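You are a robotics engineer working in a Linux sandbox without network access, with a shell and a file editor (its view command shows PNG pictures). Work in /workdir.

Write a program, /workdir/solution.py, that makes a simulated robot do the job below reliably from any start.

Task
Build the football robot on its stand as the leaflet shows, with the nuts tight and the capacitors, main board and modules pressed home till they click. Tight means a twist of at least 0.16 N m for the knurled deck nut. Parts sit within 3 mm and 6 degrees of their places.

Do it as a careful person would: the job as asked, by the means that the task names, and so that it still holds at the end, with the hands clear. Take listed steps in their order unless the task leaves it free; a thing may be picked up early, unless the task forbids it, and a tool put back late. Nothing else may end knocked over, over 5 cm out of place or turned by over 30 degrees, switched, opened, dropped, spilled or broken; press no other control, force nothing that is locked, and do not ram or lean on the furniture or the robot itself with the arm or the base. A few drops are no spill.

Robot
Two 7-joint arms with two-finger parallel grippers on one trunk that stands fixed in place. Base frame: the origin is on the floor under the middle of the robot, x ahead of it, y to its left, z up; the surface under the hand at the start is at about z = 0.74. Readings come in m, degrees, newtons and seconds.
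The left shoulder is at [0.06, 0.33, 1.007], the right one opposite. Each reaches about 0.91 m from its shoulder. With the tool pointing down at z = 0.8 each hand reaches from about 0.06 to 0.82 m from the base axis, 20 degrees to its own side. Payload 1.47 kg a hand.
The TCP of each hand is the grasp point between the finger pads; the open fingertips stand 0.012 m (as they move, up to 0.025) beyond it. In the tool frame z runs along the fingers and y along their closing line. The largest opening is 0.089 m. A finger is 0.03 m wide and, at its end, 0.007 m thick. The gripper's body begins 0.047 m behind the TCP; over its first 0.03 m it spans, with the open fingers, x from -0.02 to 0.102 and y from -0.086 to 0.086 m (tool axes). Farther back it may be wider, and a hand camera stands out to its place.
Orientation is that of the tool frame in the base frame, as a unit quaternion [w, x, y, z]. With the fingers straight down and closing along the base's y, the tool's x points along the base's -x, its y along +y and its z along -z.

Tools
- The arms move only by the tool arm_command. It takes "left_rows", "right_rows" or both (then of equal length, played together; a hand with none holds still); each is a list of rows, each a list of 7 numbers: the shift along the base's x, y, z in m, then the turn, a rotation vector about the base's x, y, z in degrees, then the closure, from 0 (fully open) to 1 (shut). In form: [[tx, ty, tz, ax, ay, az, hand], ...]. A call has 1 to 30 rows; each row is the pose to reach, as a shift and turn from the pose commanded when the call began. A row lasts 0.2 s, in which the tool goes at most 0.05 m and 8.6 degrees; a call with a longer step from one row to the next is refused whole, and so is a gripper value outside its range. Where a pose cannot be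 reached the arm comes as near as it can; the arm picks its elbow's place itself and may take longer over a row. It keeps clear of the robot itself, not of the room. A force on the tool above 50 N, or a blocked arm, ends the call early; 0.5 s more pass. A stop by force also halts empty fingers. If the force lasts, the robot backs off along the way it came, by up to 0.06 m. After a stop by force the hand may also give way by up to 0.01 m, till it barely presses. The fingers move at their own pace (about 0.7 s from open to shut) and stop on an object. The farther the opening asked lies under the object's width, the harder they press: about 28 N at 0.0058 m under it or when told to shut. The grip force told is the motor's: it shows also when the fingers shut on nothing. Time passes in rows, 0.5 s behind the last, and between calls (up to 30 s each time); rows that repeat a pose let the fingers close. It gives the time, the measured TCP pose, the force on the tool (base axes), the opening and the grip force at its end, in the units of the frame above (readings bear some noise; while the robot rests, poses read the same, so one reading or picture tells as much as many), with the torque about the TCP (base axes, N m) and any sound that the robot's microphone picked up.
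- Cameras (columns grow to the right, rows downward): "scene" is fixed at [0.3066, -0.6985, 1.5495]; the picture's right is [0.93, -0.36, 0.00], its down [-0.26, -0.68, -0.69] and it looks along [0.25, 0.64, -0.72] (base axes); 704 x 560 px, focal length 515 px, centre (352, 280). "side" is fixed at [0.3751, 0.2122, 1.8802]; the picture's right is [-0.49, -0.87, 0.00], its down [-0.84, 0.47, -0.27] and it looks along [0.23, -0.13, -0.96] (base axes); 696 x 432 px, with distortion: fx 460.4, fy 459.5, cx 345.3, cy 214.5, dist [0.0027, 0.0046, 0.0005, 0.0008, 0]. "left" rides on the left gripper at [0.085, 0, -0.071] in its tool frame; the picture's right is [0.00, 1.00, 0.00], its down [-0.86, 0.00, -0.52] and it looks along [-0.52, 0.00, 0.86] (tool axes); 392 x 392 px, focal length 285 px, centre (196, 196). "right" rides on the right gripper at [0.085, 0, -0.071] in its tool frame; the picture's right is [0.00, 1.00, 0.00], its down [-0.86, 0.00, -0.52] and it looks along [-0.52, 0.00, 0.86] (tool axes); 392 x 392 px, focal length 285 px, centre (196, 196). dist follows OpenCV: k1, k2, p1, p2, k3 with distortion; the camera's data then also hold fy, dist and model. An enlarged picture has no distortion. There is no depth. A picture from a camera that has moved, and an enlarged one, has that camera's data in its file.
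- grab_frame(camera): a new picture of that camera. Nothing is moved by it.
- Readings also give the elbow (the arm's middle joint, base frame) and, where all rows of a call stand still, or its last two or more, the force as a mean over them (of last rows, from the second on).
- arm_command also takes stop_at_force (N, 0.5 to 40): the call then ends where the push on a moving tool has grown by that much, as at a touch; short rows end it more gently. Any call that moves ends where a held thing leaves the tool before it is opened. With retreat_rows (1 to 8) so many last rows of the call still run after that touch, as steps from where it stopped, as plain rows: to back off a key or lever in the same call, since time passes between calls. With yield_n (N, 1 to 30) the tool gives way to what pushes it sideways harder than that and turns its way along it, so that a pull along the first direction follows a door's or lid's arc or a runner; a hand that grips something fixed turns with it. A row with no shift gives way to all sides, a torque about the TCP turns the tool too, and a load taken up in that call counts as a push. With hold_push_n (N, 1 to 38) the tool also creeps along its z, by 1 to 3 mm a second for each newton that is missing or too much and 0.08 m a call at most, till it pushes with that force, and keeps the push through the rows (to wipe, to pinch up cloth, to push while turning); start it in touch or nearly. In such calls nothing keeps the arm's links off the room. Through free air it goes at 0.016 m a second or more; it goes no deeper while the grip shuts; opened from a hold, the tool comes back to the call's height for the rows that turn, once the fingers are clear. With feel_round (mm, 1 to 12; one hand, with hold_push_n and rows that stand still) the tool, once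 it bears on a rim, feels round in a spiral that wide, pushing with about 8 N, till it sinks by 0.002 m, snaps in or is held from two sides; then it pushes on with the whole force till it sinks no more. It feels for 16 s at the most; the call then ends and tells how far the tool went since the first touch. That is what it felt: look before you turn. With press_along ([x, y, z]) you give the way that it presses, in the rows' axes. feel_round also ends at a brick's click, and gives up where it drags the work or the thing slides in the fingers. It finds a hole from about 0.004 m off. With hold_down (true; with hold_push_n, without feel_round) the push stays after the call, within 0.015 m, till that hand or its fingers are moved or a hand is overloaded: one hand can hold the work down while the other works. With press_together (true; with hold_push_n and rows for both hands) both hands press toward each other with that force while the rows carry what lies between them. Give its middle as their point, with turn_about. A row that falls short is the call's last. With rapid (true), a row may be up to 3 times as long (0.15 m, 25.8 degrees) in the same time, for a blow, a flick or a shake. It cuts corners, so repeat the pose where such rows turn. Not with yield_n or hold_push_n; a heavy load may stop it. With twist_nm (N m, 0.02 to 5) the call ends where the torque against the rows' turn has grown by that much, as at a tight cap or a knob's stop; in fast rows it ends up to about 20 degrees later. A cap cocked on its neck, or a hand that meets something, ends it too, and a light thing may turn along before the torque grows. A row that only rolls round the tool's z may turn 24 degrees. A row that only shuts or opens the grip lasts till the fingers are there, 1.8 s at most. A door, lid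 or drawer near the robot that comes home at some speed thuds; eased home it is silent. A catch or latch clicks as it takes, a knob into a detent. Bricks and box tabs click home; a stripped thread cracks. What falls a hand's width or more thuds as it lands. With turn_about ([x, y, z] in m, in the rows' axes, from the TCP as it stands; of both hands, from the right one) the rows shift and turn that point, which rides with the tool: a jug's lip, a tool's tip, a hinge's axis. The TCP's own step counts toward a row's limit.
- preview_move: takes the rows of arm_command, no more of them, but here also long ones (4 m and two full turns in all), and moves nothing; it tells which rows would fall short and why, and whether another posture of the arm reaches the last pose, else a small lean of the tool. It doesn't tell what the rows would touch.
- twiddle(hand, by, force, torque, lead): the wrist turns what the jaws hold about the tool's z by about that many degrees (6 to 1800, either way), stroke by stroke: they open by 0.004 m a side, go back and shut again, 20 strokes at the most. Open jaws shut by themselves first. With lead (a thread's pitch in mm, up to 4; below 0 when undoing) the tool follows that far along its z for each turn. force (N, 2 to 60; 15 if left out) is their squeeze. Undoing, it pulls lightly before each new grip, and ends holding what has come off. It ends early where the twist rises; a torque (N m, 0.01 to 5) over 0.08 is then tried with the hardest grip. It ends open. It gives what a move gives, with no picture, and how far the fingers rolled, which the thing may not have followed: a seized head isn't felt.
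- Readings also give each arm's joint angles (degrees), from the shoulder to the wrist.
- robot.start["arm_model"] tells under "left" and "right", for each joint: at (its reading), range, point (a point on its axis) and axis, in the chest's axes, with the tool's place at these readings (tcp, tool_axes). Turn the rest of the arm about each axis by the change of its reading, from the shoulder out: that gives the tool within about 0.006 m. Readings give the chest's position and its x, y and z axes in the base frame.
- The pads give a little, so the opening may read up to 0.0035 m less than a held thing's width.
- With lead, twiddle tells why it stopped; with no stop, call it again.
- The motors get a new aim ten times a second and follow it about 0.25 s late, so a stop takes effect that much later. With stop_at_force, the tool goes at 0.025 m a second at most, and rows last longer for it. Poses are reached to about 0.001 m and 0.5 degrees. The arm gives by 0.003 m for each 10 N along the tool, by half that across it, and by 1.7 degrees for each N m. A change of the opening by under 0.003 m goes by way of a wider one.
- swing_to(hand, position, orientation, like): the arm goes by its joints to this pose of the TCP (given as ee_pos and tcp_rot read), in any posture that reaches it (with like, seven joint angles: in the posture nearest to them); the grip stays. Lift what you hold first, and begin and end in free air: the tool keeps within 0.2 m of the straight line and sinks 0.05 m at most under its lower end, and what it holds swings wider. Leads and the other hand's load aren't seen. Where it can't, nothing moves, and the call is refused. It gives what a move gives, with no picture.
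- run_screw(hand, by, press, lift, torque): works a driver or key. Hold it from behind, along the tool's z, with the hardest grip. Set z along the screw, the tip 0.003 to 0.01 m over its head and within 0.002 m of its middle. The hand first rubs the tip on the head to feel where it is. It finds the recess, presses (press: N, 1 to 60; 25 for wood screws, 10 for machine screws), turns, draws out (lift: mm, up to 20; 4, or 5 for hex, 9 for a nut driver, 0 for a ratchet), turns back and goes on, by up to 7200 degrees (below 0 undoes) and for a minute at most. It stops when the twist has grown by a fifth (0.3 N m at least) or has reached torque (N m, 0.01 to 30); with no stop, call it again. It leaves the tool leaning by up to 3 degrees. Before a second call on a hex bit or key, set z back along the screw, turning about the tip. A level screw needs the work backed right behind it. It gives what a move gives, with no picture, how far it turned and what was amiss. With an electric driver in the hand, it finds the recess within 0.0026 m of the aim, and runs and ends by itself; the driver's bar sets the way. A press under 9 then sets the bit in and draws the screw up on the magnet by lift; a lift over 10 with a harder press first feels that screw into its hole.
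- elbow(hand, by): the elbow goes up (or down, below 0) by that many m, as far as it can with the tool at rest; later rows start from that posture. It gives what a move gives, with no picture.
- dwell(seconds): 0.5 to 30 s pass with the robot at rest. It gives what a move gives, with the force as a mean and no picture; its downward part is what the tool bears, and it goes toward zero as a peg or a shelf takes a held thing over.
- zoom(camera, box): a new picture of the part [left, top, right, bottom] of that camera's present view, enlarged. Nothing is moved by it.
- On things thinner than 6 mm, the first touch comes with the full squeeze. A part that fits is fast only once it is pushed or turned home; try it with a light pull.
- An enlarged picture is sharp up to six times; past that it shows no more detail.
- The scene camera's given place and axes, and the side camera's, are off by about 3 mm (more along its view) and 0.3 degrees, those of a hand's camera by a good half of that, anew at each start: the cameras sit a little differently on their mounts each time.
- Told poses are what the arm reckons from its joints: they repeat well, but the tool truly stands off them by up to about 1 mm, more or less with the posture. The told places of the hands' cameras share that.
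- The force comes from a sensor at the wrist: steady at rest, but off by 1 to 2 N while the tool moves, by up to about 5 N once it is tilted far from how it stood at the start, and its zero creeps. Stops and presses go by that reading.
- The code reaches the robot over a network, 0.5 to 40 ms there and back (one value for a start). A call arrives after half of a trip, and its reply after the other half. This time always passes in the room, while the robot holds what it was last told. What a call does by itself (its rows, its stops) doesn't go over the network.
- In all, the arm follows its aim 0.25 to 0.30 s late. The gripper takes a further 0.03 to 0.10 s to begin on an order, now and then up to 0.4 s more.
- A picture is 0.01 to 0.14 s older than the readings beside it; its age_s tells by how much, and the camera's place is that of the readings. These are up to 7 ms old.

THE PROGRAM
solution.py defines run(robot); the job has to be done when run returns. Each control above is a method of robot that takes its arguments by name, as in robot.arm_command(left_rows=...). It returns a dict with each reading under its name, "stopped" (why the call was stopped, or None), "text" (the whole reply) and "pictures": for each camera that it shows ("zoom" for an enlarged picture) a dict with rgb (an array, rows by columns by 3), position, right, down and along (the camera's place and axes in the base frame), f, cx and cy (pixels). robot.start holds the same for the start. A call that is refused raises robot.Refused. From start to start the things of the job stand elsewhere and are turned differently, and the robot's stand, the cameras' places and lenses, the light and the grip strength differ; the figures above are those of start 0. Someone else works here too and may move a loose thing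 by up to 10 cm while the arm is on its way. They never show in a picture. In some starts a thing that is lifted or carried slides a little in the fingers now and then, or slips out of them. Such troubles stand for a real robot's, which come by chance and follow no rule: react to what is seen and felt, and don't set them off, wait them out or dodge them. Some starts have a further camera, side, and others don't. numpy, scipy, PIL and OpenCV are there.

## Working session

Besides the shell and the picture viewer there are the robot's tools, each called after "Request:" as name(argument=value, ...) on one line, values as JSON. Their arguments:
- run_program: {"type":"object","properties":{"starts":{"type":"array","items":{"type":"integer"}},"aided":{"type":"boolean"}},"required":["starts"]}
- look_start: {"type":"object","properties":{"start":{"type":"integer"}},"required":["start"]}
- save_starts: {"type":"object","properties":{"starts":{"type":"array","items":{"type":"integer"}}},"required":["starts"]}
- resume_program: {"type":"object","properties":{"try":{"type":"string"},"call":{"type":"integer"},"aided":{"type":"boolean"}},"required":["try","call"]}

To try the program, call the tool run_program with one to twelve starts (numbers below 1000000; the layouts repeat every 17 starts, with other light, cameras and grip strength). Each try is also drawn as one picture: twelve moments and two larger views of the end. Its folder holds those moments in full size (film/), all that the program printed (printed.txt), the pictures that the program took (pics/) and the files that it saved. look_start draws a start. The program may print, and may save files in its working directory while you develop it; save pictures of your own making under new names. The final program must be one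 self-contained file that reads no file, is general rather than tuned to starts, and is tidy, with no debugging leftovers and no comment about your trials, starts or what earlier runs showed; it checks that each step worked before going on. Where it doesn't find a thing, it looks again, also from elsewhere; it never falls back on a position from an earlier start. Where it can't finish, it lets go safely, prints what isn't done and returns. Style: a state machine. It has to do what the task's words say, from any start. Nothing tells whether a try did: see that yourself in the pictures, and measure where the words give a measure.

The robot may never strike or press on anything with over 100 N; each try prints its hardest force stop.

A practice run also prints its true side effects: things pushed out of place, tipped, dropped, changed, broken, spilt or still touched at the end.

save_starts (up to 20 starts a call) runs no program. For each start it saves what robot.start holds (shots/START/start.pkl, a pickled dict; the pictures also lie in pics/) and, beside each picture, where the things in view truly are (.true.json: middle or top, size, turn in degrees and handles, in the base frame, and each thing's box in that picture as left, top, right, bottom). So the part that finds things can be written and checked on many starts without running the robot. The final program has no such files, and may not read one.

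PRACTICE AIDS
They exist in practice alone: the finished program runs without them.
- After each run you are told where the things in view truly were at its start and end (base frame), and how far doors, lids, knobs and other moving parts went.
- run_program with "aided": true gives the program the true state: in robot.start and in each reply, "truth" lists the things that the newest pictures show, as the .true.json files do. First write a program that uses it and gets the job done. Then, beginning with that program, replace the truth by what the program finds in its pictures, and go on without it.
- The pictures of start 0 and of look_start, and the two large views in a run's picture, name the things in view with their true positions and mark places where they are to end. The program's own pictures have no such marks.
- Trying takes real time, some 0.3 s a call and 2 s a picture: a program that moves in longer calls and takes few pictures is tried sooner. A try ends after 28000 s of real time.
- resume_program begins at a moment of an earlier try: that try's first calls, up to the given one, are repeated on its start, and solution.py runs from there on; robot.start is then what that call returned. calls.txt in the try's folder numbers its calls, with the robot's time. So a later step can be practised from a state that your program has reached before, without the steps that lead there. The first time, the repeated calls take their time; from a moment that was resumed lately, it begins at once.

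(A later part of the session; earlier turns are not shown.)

```bash
cd /workdir && cat src/10_geometry.py src/15_paints.py src/20_models.py
```

```text
import collections
import contextlib
import dataclasses
import enum
import functools
import itertools

import cv2
import numpy as np
from scipy import ndimage
from scipy.spatial import ConvexHull, cKDTree
from scipy.spatial.transform import Rotation

# ---------------------------------------------------------------- geometry

X, Y, Z = np.eye(3)


def unit(v):
    v = np.asarray(v, float)
    return v / np.maximum(np.linalg.norm(v, axis=-1, keepdims=True), 1e-12)


def pose(at=(0, 0, 0), rot=None):
    """A 4 x 4 pose from a place and a rotation matrix."""
    T = np.eye(4)
    T[:3, 3] = at
    if rot is not None:
        T[:3, :3] = rot
    return T


def shift(x=0.0, y=0.0, z=0.0):
    return pose((x, y, z))


def turn(axis, degrees=1.0):
    """The pose that turns about an axis through the origin."""
    return pose(rot=Rotation.from_rotvec(np.asarray(axis, float) * degrees, degrees=True).as_matrix())


def inv(T):
    return pose(-T[:3, :3].T @ T[:3, 3], T[:3, :3].T)


def apply(T, points):
    return np.asarray(points, float) @ T[:3, :3].T + T[:3, 3]


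def rotvec(T):
    return Rotation.from_matrix(T[:3, :3]).as_rotvec(degrees=True)


def nudge(T, step):
    """T shifted by step[:3] and turned about its own origin by the rotation vector step[3:]."""
    return pose(T[:3, 3] + step[:3], turn(step[3:])[:3, :3] @ T[:3, :3])


def offset(T, ref):
    """The step that nudges ref onto T."""
    return np.r_[T[:3, 3] - ref[:3, 3], rotvec(T @ inv(ref))]


def apart(A, B):
    """Distance and angle between two poses."""
    step = offset(A, B)
    return np.linalg.norm(step[:3]), np.linalg.norm(step[3:])


def angle(a, b):
    return np.degrees(np.arccos(np.clip(unit(a) @ unit(b), -1, 1)))


def swing(a, b):
    """The shortest turn that takes direction a to direction b."""
    return turn(unit(np.cross(a, b)), angle(a, b))


def heading(v):
    return np.degrees(np.arctan2(v[1], v[0]))


def levelled(T, height):
    return shift(*T[:2, 3], height) @ turn(Z, heading(T[:3, 0]))


def arc(radius, start, stop, count):
    a = np.radians(np.linspace(start, stop, count))
    return radius * np.c_[np.cos(a), np.sin(a)]


def spread(lo, hi, step):
    """The middles of equal pieces of about that length."""
    count = int(abs(hi - lo) / step + 0.937) or 1
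    return lo + (hi - lo) * (np.arange(count) + 0.5) / count


# ---------------------------------------------------------------- solid models

class Solid:
    """A convex prism of one paint: a counter-clockwise outline swept from lo to hi along a frame's z."""

    def __init__(self, outline, lo, hi, paint, frame=np.eye(4), bevel=0.0, radius=None):
        self.outline, self.lo, self.hi = np.asarray(outline, float), lo, hi
        self.paint, self.frame, self.bevel, self.radius = paint, frame, bevel, radius
        self.sides = np.roll(self.outline, -1, 0) - self.outline
        self.normals = unit(np.c_[self.sides[:, 1], -self.sides[:, 0], np.zeros(len(self.sides))])

    def moved(self, T):
        return Solid(self.outline, self.lo, self.hi, self.paint, T @ self.frame, self.bevel, self.radius)

    def planes(self):
        normals = np.r_[self.normals, [Z, -Z]]
        reach = np.r_[np.sum(self.normals[:, :2] * self.outline, 1), self.hi, -self.lo]
        normals = normals @ self.frame[:3, :3].T
        return np.c_[normals, reach + normals @ self.frame[:3, 3]]

    def corners(self):
        return apply(self.frame, [[*p, z] for p in self.outline for z in (self.lo, self.hi)])

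    def rim(self, step):
        """Places round the outline, with their outward normals."""
        if self.radius:
            a = spread(0, 2 * np.pi, min(step / self.radius, 0.6))
            return [(self.radius * n, n) for n in np.c_[np.cos(a), np.sin(a), 0 * a]]
        return [(np.r_[p + side * s, 0], n) for p, side, n in zip(self.outline, self.sides, self.normals)
                for s in spread(0, 1, step / np.linalg.norm(side))]

    def edges(self, step):
        """Rows of: centre of rounding, tangent, both face normals (zero on a rod's side), rounding radius."""
        b, rows = self.bevel, []
        flat = self.hi - self.lo < 0.3
        for p, n in self.rim(step):
            for z, up in ((self.hi, Z),) if flat else ((self.lo, -Z), (self.hi, Z)):
                rows.append([*(p + z * Z - b * (n + up)), *np.cross(Z, n), *n, *up, b])
        for z in () if flat else spread(self.lo + b, self.hi - b, step):
            if self.radius:
                rows += [[0, 0, z, 0, 0, way, 0, 0, 0, 0, 0, 0, self.radius] for way in (1, -1)]
                continue
            for p, n, m in zip(self.outline, self.normals, np.roll(self.normals, 1, 0)):
                if n @ m < 0.9:
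                    rows.append([*(np.r_[p, z] - b * (n + m)), *Z, *n, *m, b])
        rows = np.array(rows)
        rows[:, :12] = (rows[:, :12].reshape(-1, 3) @ self.frame[:3, :3].T).reshape(-1, 12)
        rows[:, :3] += self.frame[:3, 3]
        return rows

    def skin(self, step):
        """Rows of: a point of the surface, its normal, the area that it stands for."""
        rim, heights = self.rim(step), spread(self.lo, self.hi, step)
        area = np.linalg.norm(self.sides, axis=1).sum() * (self.hi - self.lo) / len(rim) / len(heights)
        rows = [[*(p + z * Z), *n, area] for p, n in rim for z in heights] if area > 0.1 * step else []
        (x0, y0), (x1, y1) = self.outline.min(0), self.outline.max(0)
        grid = np.array([[x, y] for x in spread(x0, x1, step) for y in spread(y0, y1, step)])
        inside = grid[(grid @ self.normals[:, :2].T <= np.sum(self.normals[:, :2] * self.outline, 1)).all(1)]
        area = (x1 - x0) * (y1 - y0) / len(grid)
        rows += [[*p, z, *up, area] for p in inside for z, up in ((self.lo, -Z), (self.hi, Z))]
        rows = np.array(rows).reshape(-1, 7)
        return np.c_[apply(self.frame, rows[:, :3]), rows[:, 3:6] @ self.frame[:3, :3].T, rows[:, 6]]


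def span(extent):
    """A pair of limits; one number stands for a width about zero."""
    return (-extent / 2, extent / 2) if np.isscalar(extent) else tuple(sorted(extent))


def box(xs, ys, zs, paint, bevel=0.0):
    (x0, x1), (y0, y1) = span(xs), span(ys)
    return Solid([[x0, y0], [x1, y0], [x1, y1], [x0, y1]], *span(zs), paint, bevel=bevel)


def rod(axis, through, diameter, ends, paint, bevel=0.0):
    """A cylinder through a point; its ends are measured from there along the axis."""
    count = 8 if diameter < 8 else 14 if diameter < 30 else 22
    outline = arc(diameter / (1 + np.cos(np.pi / count)), 0, 360, count + 1)[:-1]
    frame = pose(through) @ (turn(X, 180) if axis[2] == -1 else swing(Z, axis))
    return Solid(outline, *span(ends), paint, frame, bevel, diameter / 2)


def patch(xs, ys, z, paint):
    return box(xs, ys, (z - 0.05, z + 0.05), paint)


def spot(axis, at, diameter, paint):
    return rod(axis, at, diameter, 0.1, paint)


def fence(xs, ys, wall, height, paint):
    """Four walls round a pocket."""
    (x0, x1), (y0, y1), zs = span(xs), span(ys), (0, height)
    return [box((x0 - wall, x1 + wall), ends, zs, paint) for ends in ((y0 - wall, y0), (y1, y1 + wall))] + \
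           [box(ends, ys, zs, paint) for ends in ((x0 - wall, x0), (x1, x1 + wall))]


def placed(T, solids):
    return [s.moved(T) for s in solids]


class Shape:
    """Solids that move as one, with the samples that fitting and clearance checks need."""

    def __init__(self, solids, step=2.0):
        self.solids, self.step = solids, step
        planes = [s.planes() for s in solids]
        self.planes = np.concatenate(planes)
        self.first = np.cumsum([0] + [len(p) for p in planes[:-1]])
        self.paints = np.array([PAINT_NAMES.index(s.paint) for s in solids])
        corners = np.concatenate([s.corners() for s in solids])
        self.corners = corners[ConvexHull(corners).vertices]
        self.middle = (corners.min(0) + corners.max(0)) / 2
        self.radius = np.linalg.norm(corners - self.middle, axis=1).max()
        self.round = all(s.radius and abs(s.frame[2, 2]) > 0.99 for s in solids)

    def edges(self):
        """Edge samples and the solid of each."""
        rows = [s.edges(self.step) for s in self.solids]
        return np.concatenate(rows), np.repeat(np.arange(len(rows)), [len(r) for r in rows])

    def skin(self):
        """Surface samples that lie open, and the paint of each."""
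        rows = [s.skin(1.6 * self.step) for s in self.solids]
        paints = np.repeat(self.paints, [len(r) for r in rows])
        rows = np.concatenate(rows)
        lies_open = self.distance(rows[:, :3] + 0.02 * rows[:, 3:6]) > 0
        return rows[lies_open], paints[lies_open]

    def cloud(self):
        return np.r_[self.skin[0][:, :3], self.corners]

    def distance(self, points):
        """About how far points lie outside the shape; below zero inside."""
        beyond = points @ self.planes[:, :3].T - self.planes[:, 3]
        return np.maximum.reduceat(beyond, self.first, 1).min(1)

    def cast(self, origins, rays):
        """Distance to the first hit of each ray (inf where none) and the solid that is hit."""
        planes = self.planes.astype(np.float32)
        slope = rays.astype(np.float32) @ planes[:, :3].T
        slope[np.abs(slope) < 1e-7] = 1e-7
        t = (planes[:, 3] - np.atleast_2d(origins).astype(np.float32) @ planes[:, :3].T) / slope
        enter = np.maximum.reduceat(np.where(slope < 0, t, -np.inf), self.first, 1)
        leave = np.minimum.reduceat(np.where(slope > 0, t, np.inf), self.first, 1)
        enter[(enter > leave) | (enter < 0)] = np.inf
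        return enter.min(1), enter.argmin(1)


# ---------------------------------------------------------------- paints

DARK, RED, ORANGE, YELLOW, GREEN, BLUE, WOOD, GREY, EDGE = HUES = range(9)

# Typical colour of each paint, the hue that it answers to, and those that it may give rise to under some light.
PAINTS = {
    "metal": ((125, 120, 100), {}, (DARK, YELLOW, WOOD)),
    "plate": ((125, 120, 100), {GREY: 0.6}, (DARK, YELLOW, WOOD)),
    "black": ((35, 32, 28), {DARK: 0.85}, ()),
    "print": ((110, 100, 85), {GREY: 0.4, EDGE: 0.7}, HUES),
    "red": ((170, 25, 20), {RED: 1}, (DARK, ORANGE)),
    "orange": ((175, 65, 20), {ORANGE: 1}, (DARK, RED, YELLOW, WOOD)),
    "yellow": ((205, 140, 35), {YELLOW: 1}, (ORANGE, WOOD)),
    "green": ((25, 85, 35), {GREEN: 0.9}, (DARK,)),
    "blue": ((45, 65, 140), {BLUE: 1}, (DARK,)),
    "teal": ((15, 85, 115), {BLUE: 0.7}, (DARK,)),
    "wood": ((180, 125, 65), {WOOD: 1}, (ORANGE, YELLOW)),
    "white": ((215, 200, 170), {}, (YELLOW,)),
    "paper": ((215, 200, 170), {}, HUES),
    "finger": ((30, 28, 25), {}, HUES),
    "table": ((185, 170, 145), {}, ()),
}
PAINT_NAMES = list(PAINTS)
PAINT_RGB = np.array([rgb for rgb, _, _ in PAINTS.values()], float)
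PAINT_HUES = np.array([[hues.get(hue, 0) for hue in HUES] for _, hues, _ in PAINTS.values()], np.float32)
SHINY = np.isin(PAINT_NAMES, ["metal", "plate"])
VIVID = np.isin(PAINT_NAMES, ["black", "red", "orange", "green", "blue"])


def table_colour(rgb, on_table):
    """The colour of the bare table in a picture: that of the brighter ones among the paler pixels."""
    pixels = rgb[on_table if on_table.mean() > 0.1 else np.ones_like(on_table)][::7].astype(float)
    paleness = pixels[:, 2] / (pixels[:, 0] + 30)
    pixels = pixels[(paleness > 0.8 * np.percentile(paleness, 85)) & (pixels[:, 1] >= 0.7 * np.percentile(pixels[:, 1], 85))]
    return np.percentile(pixels, 60, axis=0) + 1 if len(pixels) else PAINT_RGB[-1]


def thin_edges(smooth):
    """Lines one pixel wide along the sharp edges, from 0 to 1 by their contrast."""
    dx, dy = cv2.Sobel(smooth, -1, 1, 0), cv2.Sobel(smooth, -1, 0, 1)
    strength = np.maximum(np.sqrt(np.sum(dx * dx + dy * dy, 2)) / 3 - 14, 0)
    return (cv2.Canny(dx.astype(np.int16), dy.astype(np.int16), 20, 30, L2gradient=True) > 0) * strength / (strength + 20)


def blur_hue(layer, hue, blur):
    """A blurred hue map; that of the edges keeps its strength whatever the blur."""
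    layer = cv2.GaussianBlur(layer, (0, 0), blur)
    return 1.2 * np.tanh(1.6 * blur * layer) if hue == EDGE else layer


def hue_maps(rgb, smooth, white):
    """How much each pixel looks like each of HUES, given the colour of the bare table."""
    colour = (rgb / white).astype(np.float32)
    hue = (cv2.cvtColor(colour, cv2.COLOR_RGB2HSV)[..., 0] + 60) % 360 - 60
    value = colour.max(2)
    strength = (value - colour.min(2)) / (value + 0.15)

    def band(x, *knots):
        return np.interp(x, knots, (0, 1, 1, 0)[:len(knots)])

    vivid = band(strength, 0.36, 0.52)
    glare = band(colour[..., 1], 1.16, 1.28)
    maps = [vivid * band(hue, -35, -20, 9, 15), vivid * band(hue, 9, 15, 26, 32),
            np.maximum(band(strength, 0.43, 0.56) * band(hue, 26, 33, 62, 75), 0.8 * glare),
            band(strength, 0.15, 0.3) * band(hue, 75, 95, 170, 190) * (1 - glare),
            band(strength, 0.28, 0.44) * band(hue, 185, 200, 250, 270) * (1 - glare),
            band(strength, 0.18, 0.28, 0.45, 0.56) * band(hue, 20, 28, 42, 50) * band(value, 0.35, 0.55)]
    plain = np.clip(1 - sum(maps), 0, 1)
    dark, grey = plain * (1 - band(value, 0.25, 0.5)), plain * (1 - band(value, 0.55, 0.9))
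    return np.dstack([dark, *maps, grey * (1 - dark), thin_edges(smooth)]).astype(np.float32)
# ---------------------------------------------------------------- the things of the job
# Each part is modelled as it sits in the finished robot: x to the right, y to the back, z up from its foot.

TABLE = 740.0
CHASSIS_TOP = 27.3
DECK_LEVEL, DECK_THICK, DECK_TOP = 58.0, 2.5, 60.5
POSTS, POST_HEIGHT = ((0, 25), (76, 10), (-76, 10)), 73.0
WHEELS = [turn(Z, a - 90) @ shift(58.15) for a in (136, -136, 59, -59)]


def ring(x, y):
    outer, inner = arc(14.9, 15, 375, 13), arc(11.9, 15, 375, 13)
    return [Solid([inner[k], outer[k], outer[k + 1], inner[k + 1]], 0, 8.2, "black", shift(x, y)) for k in range(12)]


def chassis_solids():
    plate = [(44.7, -70), (79.5, -11), (72.9, 31.2), (28.2, 74.5)]
    solids = [Solid(plate + [(-x, y) for x, y in plate[::-1]], -3, 0, "metal")]
    solids += [Solid(np.r_[arc(87.5, a, b, 6), arc(74, b, a, 2)], -3, 0, "metal")
               for a, b in ((-9.5, 24.5), (68, 112), (155.5, 189.5))]
    solids += ring(34, 2) + ring(-34, 2)
    solids += fence(27.6, (-42.9, 8.9), 2.5, 6.8, "orange") + fence(37.2, (57.9, 79.1), 2.2, 16, "orange")
    solids += [rod(Z, (x, y, 0), 5.9, (0, POST_HEIGHT), "metal", 0.5) for x, y in POSTS]
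    pins = [(32, -60, 0), (-32, -60, 0)] + [apply(T, (0, y, 0)) for T in WHEELS for y in (12, -12)]
    return solids + [rod(Z, pin, 4, (0, 7.2), "metal", 0.8) for pin in pins]


def drive_solids():
    solids = [box((-12, 14.7), 38, (0, 8), "metal"), box((12.1, 14.7), 38, (8, 56.1), "metal", 0.5),
              box((9.3, 12.1), 36.6, (17, 55), "green", 0.4), rod(X, (0, 0, 36), 35.6, (-7.9, 9.3), "black", 0.8),
              spot(-X, (-7.9, 0, 36), 12.6, "metal"), spot(X, (28.5, 0, 21.2), 5.5, "metal"),
              rod(X, (0, 0, 21.2), 37.5, (15.7, 19.7), "black"),
              rod(X, (0, 0, 21.2), 53.6, (19.7, 28.5), "metal", 0.5)]
    solids += [spot(way * Z, (0, y, 4 + 4 * way), 4.9, "black") for y in (12, -12) for way in (1, -1)]
    roller = rod(Y, (24.1, 0, 23), 10.6, 2.8, "black", 1)
    return solids + [roller.moved(shift(z=21.2) @ turn(X, k * 360 / 21)) for k in range(21)]


def module_solids(wide, deep, paint):
    return [box(wide + 0.2, deep + 0.2, (0, 7), paint), box(wide, deep, (7, 16), paint, 0.6), patch(16, 6, 16, "white")]


def deck_solids():
    return [Solid(arc(87.5, -53.1, 233.1, 48), 0, DECK_THICK, "plate"), box(39.8, (-34.8, -20.9), (DECK_THICK, 13), "black"),
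            patch(37.8, (57.6, 79.4), DECK_THICK, "table")] + [spot(Z, (x, y, DECK_THICK), 7.4, "table") for x, y in POSTS]


def battery_solids():
    def slab(xs, foot, proud, paint):
        side = [(9.25 + proud, foot), (9.25 + proud, 85.5), (5.2 + proud, 95.2 + proud)]
        return Solid(side + [(-y, z) for y, z in side[::-1]], *xs, paint, pose(rot=np.array([Y, Z, X]).T))

    return [slab((-16, 16), 0, 0, "black"), slab((8.4, 16.1), 82, 0.1, "teal"), box(34.4, 13.4, (26, 84.5), "metal"),
            box((-12, 8), (-9.35, -9.25), (5, 51.7), "white"), box(15.2, 8.4, (94, 101.3), "yellow", 0.5)] \
        + [solid for x in (3.5, -3.5) for solid in (rod(Z, (x, 0, 0), 6.8, (101.3, 109.3), "yellow"),
                                                    spot(Z, (x, 0, 109.3), 3.7, "black"))]


CHASSIS = Shape(chassis_solids(), 2.5)
CHASSIS_ON_STAND = Shape(CHASSIS.solids + [box(210, 210, (-CHASSIS_TOP, 8 - CHASSIS_TOP), "wood", 1)], 2.5)
DRIVE = Shape(drive_solids())
DECK = Shape(deck_solids(), 3)
SOLENOID = Shape([box(26, 50, (0, 2), "metal", 0.4), box(26, (-25, -22.4), (0, 28), "metal", 1),
                  box(26, (22.4, 25), (0, 28), "metal", 1), rod(Y, (0, 0, 15.2), 25, 44.8, "orange"),
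                  rod(Y, (0, 0, 15.2), 8, (-41.8, -25), "metal"), box(34, (-45, -41.8), (8, 20.2), "metal", 1)])
DRIBBLER = Shape([box(75.9, 16, (42.2, 54), "blue", 1.4), box((26, 38), 16, (0, 42.2), "blue", 0.3),
                  box((-38, -26), 16, (0, 42.2), "blue", 0.3), rod(X, (0, 0, 30.8), 12.8, 52, "orange"),
                  spot(Z, (32, 0, 54.3), 4.4, "metal"), spot(Z, (-32, 0, 54.3), 4.4, "metal")])
CAPACITOR = Shape([rod(Z, (0, 0, 0), 22, (0, 50), "black", 1.4), spot(Z, (0, 0, 50), 17.1, "metal"),
                   rod(Z, (0, 0, 0), 22.2, (29.7, 35.8), "yellow")], 1.5)
SLEEVE = Shape([rod(Z, (0, 0, 0), 12.9, (0, 58), "red", 0.5), spot(Z, (0, 0, 58), 6.8, "black"),
                spot(-Z, (0, 0, 0), 6.8, "black")], 1.5)
NUT = Shape([rod(Z, (0, 0, 0), 22.5, (4.3, 14), "yellow"), rod(Z, (0, 0, 0), 12, (0, 4.3), "yellow"),
             spot(Z, (0, 0, 14), 6.4, "black"), spot(-Z, (0, 0, 0), 6.4, "black")], 1.5)
BOARD = Shape([box(99.9, 56, (11.8, 13.9), "green"), box(22.1, 22.1, (13.9, 30.2), "metal"),
               box((-39, -27), 17.9, (13.9, 19.5), "blue", 0.3), box((25.5, 40.5), 14.9, (13.9, 19.5), "red", 0.3),
               patch((19.9, 46.1), 32.2, 13.9, "white"), patch((-46.1, -19.9), 32.2, 13.9, "white"),
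               box(72.9, (-23.5, -18.1), (13.9, 17.3), "black")]
              + [rod(Z, (x, y, 0), 5, (0, 11.8), "yellow") for x in (45, -45) for y in (23, -23)], 2.5)
GYRO = Shape(module_solids(22.8, 22.8, "red"), 1.5)
RADIO = Shape(module_solids(19.8, 25.8, "blue"), 1.5)
BATTERY = Shape(battery_solids(), 2)
RAIL = Shape([box(325, 50, (0, 11.5), "wood", 0.5)], 5)
RACK = Shape([box(250, 56, (0, 9), "wood", 0.5)] + placed(shift(82, 0, 9), fence(38, 23, 3, 16, "wood")), 5)
LEAFLET = Shape(placed(turn(X, 55.5), [box(420, (10, 312), (-3, 0), "paper"), patch((-200, 48), (287, 307), 0, "print")]
                       + [spot(Z, (82 * column, y, 0), 62, "print") for column in range(-2, 3) for y in (133, 225)]
                       + [spot(Z, (x, 50, 0), size, "print") for x, size in ((-160, 45), (-40, 68), (119, 68))]), 8)


# ---------------------------------------------------------------- the hand

FULL_OPENING = 89.0
CAMERA_SIZE, CAMERA_FOCUS = 392, 285.0
HAND_CAMERA = pose((85, 0, -71), turn(Y, -31.13)[:3, :3] @ turn(Z, 90)[:3, :3])


def tip_depth(opening):
    """How far the fingertips stand beyond the TCP."""
    return np.sqrt(57 ** 2 - (opening / 2 - 8.5) ** 2) - 32.2


@functools.lru_cache(None)
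def fingers(opening):
    """Both fingers with their links, in the tool frame."""
    y, z = opening / 2, tip_depth(opening)
    link = [(y + 3, z - 37), (y - 2, z - 72), (y + 25, z - 100), (y + 50 - y / 5, z - 64 - y / 3), (y + 17, z - 40)]
    one = [box(30, (y, y + 7), (z - 38, z), "finger"), box(17, (y + 7, y + 13), (z - 40, z - 8), "finger"),
           Solid(link, -14, 14, "finger", pose(rot=np.array([Y, Z, X]).T))]
    return Shape(one + placed(turn(Z, 180), one), 4)


PALM = Shape([box(54, 102, (-110, -46), "finger"), box(76, 102, (-170, -110), "finger"),
              rod(Z, (0, 0, 0), 100, (-300, -170), "finger"), box((-57, -27), 34, (-124, -77), "finger")]
             + placed(HAND_CAMERA, [box(28, 26, (-27, 0), "finger"), box(14, (0, 80), (-21, -7), "finger")]), 6)
PALM_FRONT = Shape(PALM.solids[:1])
```

```bash
cd /workdir && cat src/30_vision.py
```

```text
# ---------------------------------------------------------------- pictures and edge fitting

class Picture:
    """A hand camera's picture; its pose is the told one, corrected by what is known of the mount."""

    def __init__(self, data, mount, blockers=()):
        self.rgb, self.mount, self.blockers = data["rgb"], mount, list(blockers)
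        self.f, self.centre = data["f"], np.array([data["cx"], data["cy"]]) - 0.5
        axes = Rotation.from_matrix(np.array([data["right"], data["down"], data["along"]]).T)
        self.told = pose(np.array(data["position"]) * 1000, axes.as_matrix())

    @property
    def pose(self):
        return self.told @ self.mount.error

    def smooth(self):
        return cv2.GaussianBlur(self.rgb.astype(np.float32), (0, 0), 0.8)

    def hues(self):
        return hue_maps(self.rgb, self.smooth, table_colour(self.rgb, self.shows_table((330, 880, -600, 600))))

    def shows_table(self, area):
        """Which pixels look toward this area (x0, x1, y0, y1) of the table."""
        rays, eye = self.rays(np.indices(self.rgb.shape[1::-1]).T), self.pose[:3, 3]
        x, y, _ = (eye + rays * (TABLE - eye[2]) / np.minimum(rays[..., 2:], -1e-3)).transpose(2, 0, 1)
        return (x > area[0]) & (x < area[1]) & (y > area[2]) & (y < area[3])

    def cover(self, bodies, paint=None):
        """Which pixels these placed shapes take up, or their solids of one paint."""
        mask = np.zeros(self.rgb.shape[:2], np.uint8)
        for shape, T in bodies:
            for solid in (s for s in shape.solids if paint in (None, s.paint)):
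                pixels, depth = self.project(apply(T, solid.corners()))
                if depth.min() > 5:
                    cv2.fillConvexPoly(mask, cv2.convexHull(np.clip(pixels, -1e4, 1e4).round().astype(np.int32)), 1)
        return cv2.dilate(mask, np.ones((7, 7), np.uint8)) > 0

    def project(self, points):
        """Pixels and depths of points in the base frame."""
        local = apply(inv(self.pose), points)
        depth = np.maximum(local[..., 2], 1.0)
        return self.centre + self.f * local[..., :2] / depth[..., None], depth

    def shows(self, pixels, margin=2):
        return ((pixels > margin) & (pixels < np.array(self.rgb.shape[1::-1]) - 1 - margin)).all(-1)

    def may_show(self, shape, T):
        centre, depth = self.project(apply(T, shape.middle))
        return depth < shape.radius or self.shows(centre, -1.3 * shape.radius * self.f / depth)

    def shows_whole(self, shape, T):
        pixels = self.project(apply(T, shape.corners))[0]
        return self.shows(pixels).mean() > 0.7

    def rays(self, pixels):
        flat = (np.asarray(pixels, float) - self.centre) / self.f
        return unit(np.concatenate([flat, np.ones_like(flat[..., :1])], -1)) @ self.pose[:3, :3].T


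class Mount:
    """How a hand camera sits off its told place."""

    def __init__(self):
        self.error = np.eye(4)


def first_hit(bodies, eye, rays):
    """Distance, paint and solid (of the first body only, else -1) where rays meet placed shapes."""
    far, paint, solid = np.full(len(rays), np.inf), np.full(len(rays), -1), np.full(len(rays), -1)
    for k, (shape, T) in enumerate(bodies):
        to_middle = apply(T, shape.middle) - eye
        near = np.flatnonzero(np.linalg.norm(np.cross(rays, to_middle), axis=1) < shape.radius)
        if len(near):
            hit, which = shape.cast(apply(inv(T), eye), rays[near] @ T[:3, :3])
            closer = hit < far[near] - 0.01
            near, which = near[closer], which[closer]
            far[near], paint[near], solid[near] = hit[closer], shape.paints[which], -1 if k else which
    return far, paint, solid


class Outline:
    """The edges of a placed shape that one picture should show, and the contrast across them."""

    def __init__(self, picture, shape, T, others=()):
        self.picture, self.shape = picture, shape
        rows, owner = shape.edges
        self.index = np.flatnonzero(picture.shows(picture.project(apply(T, rows[:, :3]))[0], 4))
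        points, out, facing = self.locate(T)
        self.index, points, out = self.index[facing > 0], points[facing > 0], out[facing > 0]
        facing, eye = facing[facing > 0], picture.pose[:3, 3]
        bodies = [(shape, T), *others, *picture.blockers]
        far = np.linalg.norm(points - eye, axis=1)
        _, inner, solid = first_hit(bodies, eye, unit(points - 0.35 * out - eye))
        behind, outer, _ = first_hit(bodies, eye, unit(points + 0.5 * out - eye))
        keep = (solid == owner[self.index]) & (behind > far - 1.5) & (outer != PAINT_NAMES.index("finger"))
        keep &= (inner != outer) | (facing == 2) | (behind > far + 3)
        self.index, inner, outer = self.index[keep], inner[keep], outer[keep]
        contrast = PAINT_RGB[outer] - PAINT_RGB[inner]
        self.signed = np.linalg.norm(contrast, axis=1) > 45
        self.signed &= ~(SHINY[inner] & ~VIVID[outer]) & ~(SHINY[outer] & ~VIVID[inner])
        self.contrast = unit(contrast)
        self.weight = np.where(inner == outer, 0.3, np.where(self.signed, 1.0, 0.6))

    def locate(self, T):
        """Edge points, outward directions across the view, and how many of their two faces show."""
        rows = self.shape.edges[0][self.index]
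        centre, tangent, n1, n2 = rows[:, :3], rows[:, 3:6], rows[:, 6:9], rows[:, 9:12]
        view = unit(apply(inv(T), self.picture.pose[:3, 3]) - centre)
        out = np.cross(tangent, view)
        sideways = np.linalg.norm(out, axis=1) > 0.25
        out = unit(out) * np.where(np.sum(out * (n1 + n2), 1) < 0, -1, 1)[:, None]
        facing = (np.sum(n1 * view, 1) > 0.03).astype(int) + (np.sum(n2 * view, 1) > 0.03) + ~n1.any(1)
        points = centre + rows[:, 12:] * np.where(facing[:, None] == 2, unit(n1 + n2), out)
        return apply(T, points), out @ T[:3, :3].T, facing * sideways

    def profiles(self, T, reach):
        """Edge points, their directions, offsets along those, and the edge strength (0 to 1) at each."""
        points, out, _ = self.locate(T)
        pixels, depth = self.picture.project(points)
        across = self.picture.project(points + out)[0] - pixels
        self.grain = np.median(depth) / self.picture.f
        grain = max(self.grain, reach / 22)
        count = int(np.ceil(max(reach, 2.5 * grain) / grain * 1.5))
        offsets = np.arange(-count - 2, count + 3) * grain / 1.5
        along = unit(across[:, ::-1] * [1, -1]) * 0.3 * self.shape.step * np.linalg.norm(across, axis=1)[:, None]
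        lines = pixels[:, None] + offsets[:, None] * across[:, None]
        colours = sum(cv2.remap(self.picture.smooth, (lines + k * along[:, None]).astype(np.float32), None,
                                cv2.INTER_LINEAR, borderMode=cv2.BORDER_REPLICATE) for k in (-1, 0, 1)) / 3
        change = colours[:, 3:-1] - colours[:, 1:-3] + 0.5 * (colours[:, 4:] - colours[:, :-4])
        strength = np.where(self.signed[:, None], np.maximum(np.sum(change * self.contrast[:, None], 2), 0),
                            np.linalg.norm(change, axis=2))
        strength = np.maximum(strength - 6, 0)
        return points, out, offsets[2:-2], strength / (strength + 25)

    def match(self, T, reach):
        """Edge points, their directions, how far off the picture's edges lie, and a weight for each."""
        points, out, offsets, strength = self.profiles(T, reach)
        left, mid, right = strength[:, :-2], strength[:, 1:-1], strength[:, 2:]
        worth = mid * ((mid > left) & (mid >= right)) / (1 + (1.5 * offsets[1:-1] / offsets[-1]) ** 2)
        pick = np.arange(len(points)), worth.argmax(1)
        fine = 0.5 * (left - right)[pick] / np.minimum((left - 2 * mid + right)[pick], -1e-6)
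        found = offsets[1:-1][pick[1]] + np.clip(fine, -0.5, 0.5) * (offsets[1] - offsets[0])
        return points, out, found, self.weight * mid[pick] * (worth[pick] > 0)


def outlines(pictures, shape, T, others):
    found = [Outline(picture, shape, T, others) for picture in pictures if picture.may_show(shape, T)]
    return [o for o in found if len(o.index) >= 4]


def levers(points, out, T):
    """How each edge point moves along its direction under a nudge of T."""
    return np.c_[out, np.radians(np.cross(points - T[:3, 3], out))]


def best_step(tables, prior, sigma, rng):
    """The nudge that lays most edge points on edges, sought at random over the spread sigma."""
    step, width = np.zeros(6), np.array(sigma, float)
    total = sum(weight.sum() for *_, weight in tables)
    for count in (1500, 400, 300):
        steps = step + np.r_[[np.zeros(6)], rng.normal(size=(count, 6)) * width]
        worth = -0.004 * total * np.sum(((steps + prior) / sigma) ** 2, 1)
        for lever, offsets, strength, weight in tables:
            column = ((steps @ lever.T - offsets[0]) / (offsets[1] - offsets[0])).round().astype(int)
            worth += strength[np.arange(len(lever)), np.clip(column, 0, len(offsets) - 1)] @ weight
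        step, width = steps[worth.argmax()], width * 0.35
    return step


def refine(shape, T, pictures, sigma, others=(), axes=np.eye(4), capture=True):
    """Fit a placed shape to the edges in pictures.

    sigma: how far T may be off, as three shifts and three turns about the shape's middle in the given axes.
    Returns the pose and the share of its edges that the pictures bear out.
    """
    sigma, rng = np.array(sigma, float), np.random.default_rng(0)
    start = pivot = pose(apply(T, shape.middle), axes[:3, :3])
    to_shape, into_axes = inv(pivot) @ T, np.kron(np.eye(2), axes[:3, :3])
    wide = np.clip(2 * max(sigma[:3].max(), np.radians(sigma[3:].max()) * shape.radius * 0.7), 1.5, 7)
    seen = outlines(pictures, shape, T, others)
    if seen and capture:
        tables = []
        for outline in seen:
            points, out, offsets, strength = outline.profiles(T, wide)
            strength = ndimage.gaussian_filter1d(strength, max(wide / 12 / (offsets[1] - offsets[0]), 0.3))
            strength[:, [0, -1]] = 0
            few = slice(None, None, 1 + len(points) // 400)
            tables.append((levers(points, out, pivot)[few] @ into_axes, offsets, strength[few], outline.weight[few]))
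        pivot = nudge(pivot, into_axes @ best_step(tables, 0, sigma, rng))
    for turn_number, reach in enumerate((wide / 3, wide / 4, wide / 6, 0.8, 0.7, 0.7)):
        reach, T = max(reach, 0.7), pivot @ to_shape
        if turn_number in (0, 3):
            seen = outlines(pictures, shape, T, others)
        normal, pull = np.diag(sigma ** -2), -(offset(pivot, start) @ into_axes) / sigma ** 2
        for outline in seen:
            points, out, found, weight = outline.match(T, reach)
            weight = weight * (1 + (found / max(0.35 * reach, outline.grain)) ** 2) ** -2 / (0.4 + outline.grain) ** 2
            lever = levers(points, out, pivot) @ into_axes
            normal, pull = normal + lever.T @ (lever * weight[:, None]), pull + lever.T @ (weight * found)
        pivot = nudge(pivot, into_axes @ np.linalg.solve(normal, pull))
    return pivot @ to_shape, support(seen, pivot @ to_shape)


def support(seen, T):
    """The share of outlines that lies on edges of the pictures."""
    borne = expected = 0.0
    for outline in seen:
        _, _, found, weight = outline.match(T, 0.7)
        borne += weight @ (np.abs(found) < 0.3 + outline.grain)
        expected += outline.weight.sum()
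    return borne / (expected + 3)


def calibrate(mount, pictures, shape, T):
    """Fit a camera's mount, and the pose of a level thing that it has seen from several sides."""
    sigma, start = np.array([1.7, 1.7, 1.7, 0.17, 0.17, 0.17, 5, 5, 0.4, 0.1, 0.1, 2]), T
    for reach in (4, 3, 2, 1.5, 1, 1, 0.7, 0.7):
        normal, pull = np.diag(sigma ** -2), -np.r_[offset(mount.error, np.eye(4)), offset(T, start)] / sigma ** 2
        for outline in outlines(pictures, shape, T, ()):
            points, out, found, weight = outline.match(T, reach)
            weight = 0.2 * weight * (1 + (found / max(0.35 * reach, outline.grain)) ** 2) ** -2
            camera = outline.picture.pose
            lever = np.c_[-levers(points, out, camera) @ np.kron(np.eye(2), camera[:3, :3]), levers(points, out, T)]
            normal, pull = normal + lever.T @ (lever * weight[:, None]), pull + lever.T @ (weight * found)
        step = np.linalg.solve(normal, pull)
        mount.error, T = mount.error @ nudge(np.eye(4), step[:6]), nudge(T, step[6:])
    return T


# ---------------------------------------------------------------- search by colour

def sphere_points(count):
    z = spread(-1, 1, 2 / count)
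    a = np.arange(len(z)) * np.pi * (3 - np.sqrt(5))
    return np.c_[np.sqrt(1 - z * z) * np.cos(a), np.sqrt(1 - z * z) * np.sin(a), z]


VIEW_DIRECTIONS = sphere_points(150)
SIDES_UP = np.array([T[:3, :3] for T in (np.eye(4), turn(Y, -90), turn(X, 180), turn(Y, 90), turn(X, 90), turn(X, -90))])


@functools.lru_cache(None)
def looks(shape):
    """Blurred hue patterns of a shape from every direction: per level of detail the blur, points and hues."""
    size, pitch, distance = 60, shape.radius / 25, 20 * shape.radius
    pixels, levels = np.indices((size, size)).T, {4: [], 2: []}
    for direction in VIEW_DIRECTIONS:
        eye, (right, down, along) = shape.middle + distance * direction, swing(Z, -direction)[:3, :3].T
        camera = Picture(dict(rgb=pixels, f=distance / pitch, cx=size / 2, cy=size / 2, position=eye / 1000,
                              right=right, down=down, along=along), Mount())
        rays = camera.rays(pixels)
        far, paint, _ = first_hit([(shape, np.eye(4))], eye, rays.reshape(-1, 3))
        hit = np.isfinite(far).reshape(size, size)
        outside, nearest = ndimage.distance_transform_edt(~hit, return_indices=True)
        points = eye + rays * np.minimum(far, 2 * distance).reshape(size, size)[tuple(nearest)][..., None]
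        hues = PAINT_HUES[paint].reshape(size, size, -1)
        outline = Outline(camera, shape, np.eye(4))
        u, v = camera.project(outline.locate(np.eye(4))[0])[0].round().astype(int).T
        np.add.at(hues[..., EDGE], (v, u), 0.65 * outline.weight * shape.step / pitch)
        for stride, rows in levels.items():
            keep = np.zeros_like(hit)
            keep[stride // 2::stride, stride // 2::stride] = True
            keep &= outside <= 1.5 * stride
            blurred = np.dstack([blur_hue(hues[..., hue], hue, 0.6 * stride) for hue in HUES])
            rows.append(np.c_[points[keep], blurred[keep], keep[keep]])
    padded = {stride: np.array([np.pad(r, ((0, max(map(len, rows)) - len(r)), (0, 0))) for r in rows], np.float32)
              for stride, rows in levels.items()}
    return [(0.6 * stride * pitch, rows) for stride, rows in padded.items()]


class Evidence:
    """The hue maps of some pictures and what each is worth, less what is already accounted for."""

    def __init__(self, pictures, known=()):
        self.pictures = list(pictures)
        self.hues = [p.hues * ~p.cover(p.blockers)[..., None] for p in pictures]
        self.worth = [np.ones_like(p.hues) * ~p.cover(p.blockers)[..., None] for p in pictures]
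        self.account_for(known)

    def discount(self, k, mask, hues):
        for hue in hues:
            self.hues[k][rows, columns, hue] = 0
            self.worth[k][rows, columns, hue] = np.minimum(self.worth[k][rows, columns, hue], 0.3)

    def account_for(self, bodies):
        self.blurred = {}
        for k, picture in enumerate(self.pictures):
            near = [(shape, T) for shape, T in bodies if picture.may_show(shape, T)]
            for paint in {solid.paint for shape, _ in near for solid in shape.solids}:
                cover, (_, hues, spill) = picture.cover(near, paint), PAINTS[paint]
                self.discount(k, cover, {*hues, *spill, GREY})
                self.discount(k, cover & ~ndimage.binary_erosion(cover, iterations=7) if paint == "wood" else cover, [EDGE])

    def keep_to(self, area):
        """Discount what lies beside this area (x0, x1, y0, y1) of the table."""
        self.blurred = {}
        for k, picture in enumerate(self.pictures):
            self.discount(k, ~picture.shows_table(area), HUES[:EDGE])

    def read(self, k, pixels, blur, hues):
        """These hues and their worth at pixels of one picture, blurred by that many pixels."""
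        key = k, int(round(2 * np.log2(max(blur, 0.7)))), *hues
        if key not in self.blurred:
            blur = 2 ** (key[1] / 2)
            shrink, layers = max(1, int(blur / 1.5)), []
            for maps, hue in itertools.product((self.hues, self.worth), hues):
                small = cv2.resize(maps[k][..., hue], None, fx=1 / shrink, fy=1 / shrink, interpolation=cv2.INTER_AREA)
                edges = maps is self.hues and hue == EDGE
                layers.append(np.pad(blur_hue(small * shrink if edges else small, edges * EDGE, blur / shrink), 1))
            self.blurred[key] = shrink, np.dstack(layers)
        shrink, small = self.blurred[key]
        cells = np.clip((pixels + 0.5) / shrink + 1, 0, np.array(small.shape[1::-1]) - 1).astype(np.int32)
        return np.split(small[cells[..., 1], cells[..., 0]], 2, -1)

    def peaks(self, shape, area, heights, count):
        """Places within area (x0, x1, y0, y1) where the shape's hues stand out."""
        shares = looks(shape)[1][1][..., 3:-1].sum((0, 1)) * np.where(np.array(HUES) == EDGE, 0.6, 1)
        hues = np.flatnonzero(shares > 0.25 * shares.max())
        shares = shares[hues] / shares[hues].sum()
        size = min(shape.radius, 90)
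        step = np.clip(size / 4, 4, 12)
        grid = np.stack(np.meshgrid(np.arange(*area[:2], step), np.arange(*area[2:], step), heights, indexing="ij"), -1)
        total, weight = np.zeros((2, *grid.shape[:3]))
        for k, picture in enumerate(self.pictures):
            pixels, depth = picture.project(grid)
            shown = picture.shows(pixels)
            if shown.any():
                seen, worth = self.read(k, pixels[shown], 0.35 * size * picture.f / np.median(depth[shown]), hues)
                total[shown] += np.exp(0.5 * np.log(seen + 1e-3) @ shares)
                weight[shown] += worth @ shares
        score = total / (weight + 0.7) - 0.0007 * (grid[..., 2] - heights[0])
        flat = score.max(2) + 1e-7 * grid[..., 0, :2] @ (1, 0.37)
        tops = np.argwhere((flat == ndimage.maximum_filter(flat, 2 * int(0.6 * size / step) + 1)) & (flat > 0.08))
        tops = sorted(map(tuple, tops), key=lambda cell: -flat[cell])[:count]
        return [grid[cell][score[cell].argmax()] for cell in tops]

    def rate(self, shape, places, turns, level):
        """For many poses (middle, rotation): how much hue each explains, and how alike model and pictures are."""
        blur, rows = looks(shape)[level]
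        used = np.flatnonzero(rows[..., 3:-1].any((0, 1)))
        rows = rows[..., [0, 1, 2, *(3 + used), -1]]
        cross, own, other = np.zeros((3, len(places)))
        for k, picture in enumerate(self.pictures):
            centre, depth = picture.project(np.median(places, 0))
            if not picture.shows(centre, -0.7 * shape.radius * picture.f / depth):
                continue
            eye = picture.pose
            view = rows[(np.einsum("hij,hi->hj", turns, eye[:3, 3] - places) @ VIEW_DIRECTIONS.T).argmax(1)]
            into = (eye[:3, :3].T @ turns).astype(np.float32)
            local = (view[..., :3] - shape.middle.astype(np.float32)) @ into.transpose(0, 2, 1)
            local += apply(inv(eye), places)[:, None].astype(np.float32)
            pixels = local[..., :2] * (picture.f / np.maximum(local[..., 2:], 1)) + picture.centre.astype(np.float32)
            seen, worth = self.read(k, pixels, blur * picture.f / depth, used)
            model = view[..., 3:-1]
            cross += np.einsum("hnc,hnc->h", model, seen)
            own += np.einsum("hnc,hnc->h", model * model, worth)
            other += np.einsum("hnc,hnc->h", seen * view[..., -1:], seen)
        return 2 * cross - own, 2 * cross / (own + other + 0.5)

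    def likeness(self, shape, T):
        return self.rate(shape, apply(T, shape.middle)[None], T[None, :3, :3], 1)[1][0]

    def search(self, kind, place, width, ground, rng, rounds=6):
        """The likeliest distinct poses of a kind of thing near a place on the ground, with the likeness of each."""
        shape, wobble, spin = kind.shape, kind.wobble, 0.0
        count = (260 if rounds > 1 else 100) * kind.sides * (3 if wobble else 1)
        side = np.arange(count) % kind.sides
        yaws = rng.uniform(*kind.yaws, (count, 1))
        turns = Rotation.from_euler("z", yaws, degrees=True).as_matrix() @ SIDES_UP[side]
        places = np.tile(np.array(place, float), (count, 1))
        resting = rng.random(count) < (0.6 if wobble else 1)
        for level, keep in ((0, 40), (0, 24), (0, 16), (1, 12), (1, 9), (1, 7))[:rounds]:
            leans = rng.normal(size=(len(places), 3)) * [wobble, wobble, spin]
            turns = Rotation.from_rotvec(leans, degrees=True).as_matrix() @ turns
            places = places + rng.normal(size=places.shape) * width
            floor = ground - (turns[:, 2] @ (shape.corners - shape.middle).T).min(1) if kind.loose else shape.middle[2] + kind.level
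            places[:, 2] = np.where(resting, floor, np.maximum(places[:, 2], floor))
            gain, likeness = self.rate(shape, places, turns, level)
            worth = gain + likeness * np.abs(gain).max() * 0.7
            worth -= 0.04 * np.abs(worth).max() * ~resting
            axes = turns[..., 2] if shape.round else turns.reshape(-1, 9) / np.sqrt(3)
            upright, chosen, twins = np.where(side == 0, worth, -np.inf).argmax(), [], np.zeros(len(places))
            while len(chosen) < keep and np.isfinite(worth.max()):
                chosen.append(worth.argmax())
                twins += axes @ axes[chosen[-1]] > 0.92
                worth[chosen[-1]] = worth[twins >= (1 if level else 3)] = -np.inf
            chosen += [upright] * (upright not in chosen)
            found = [(pose(places[k], turns[k]) @ shift(*-shape.middle), likeness[k]) for k in chosen]
            if likeness[chosen].max() < 0.25 + 0.1 * level:
                return []
            again = np.repeat(chosen, 40 if level else 20)
            places, turns, resting, side = places[again], turns[again], resting[again], side[again]
            width, wobble, spin = width * 0.6, wobble * 0.65, spin * 0.6 if spin else 10.0
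        return found
```

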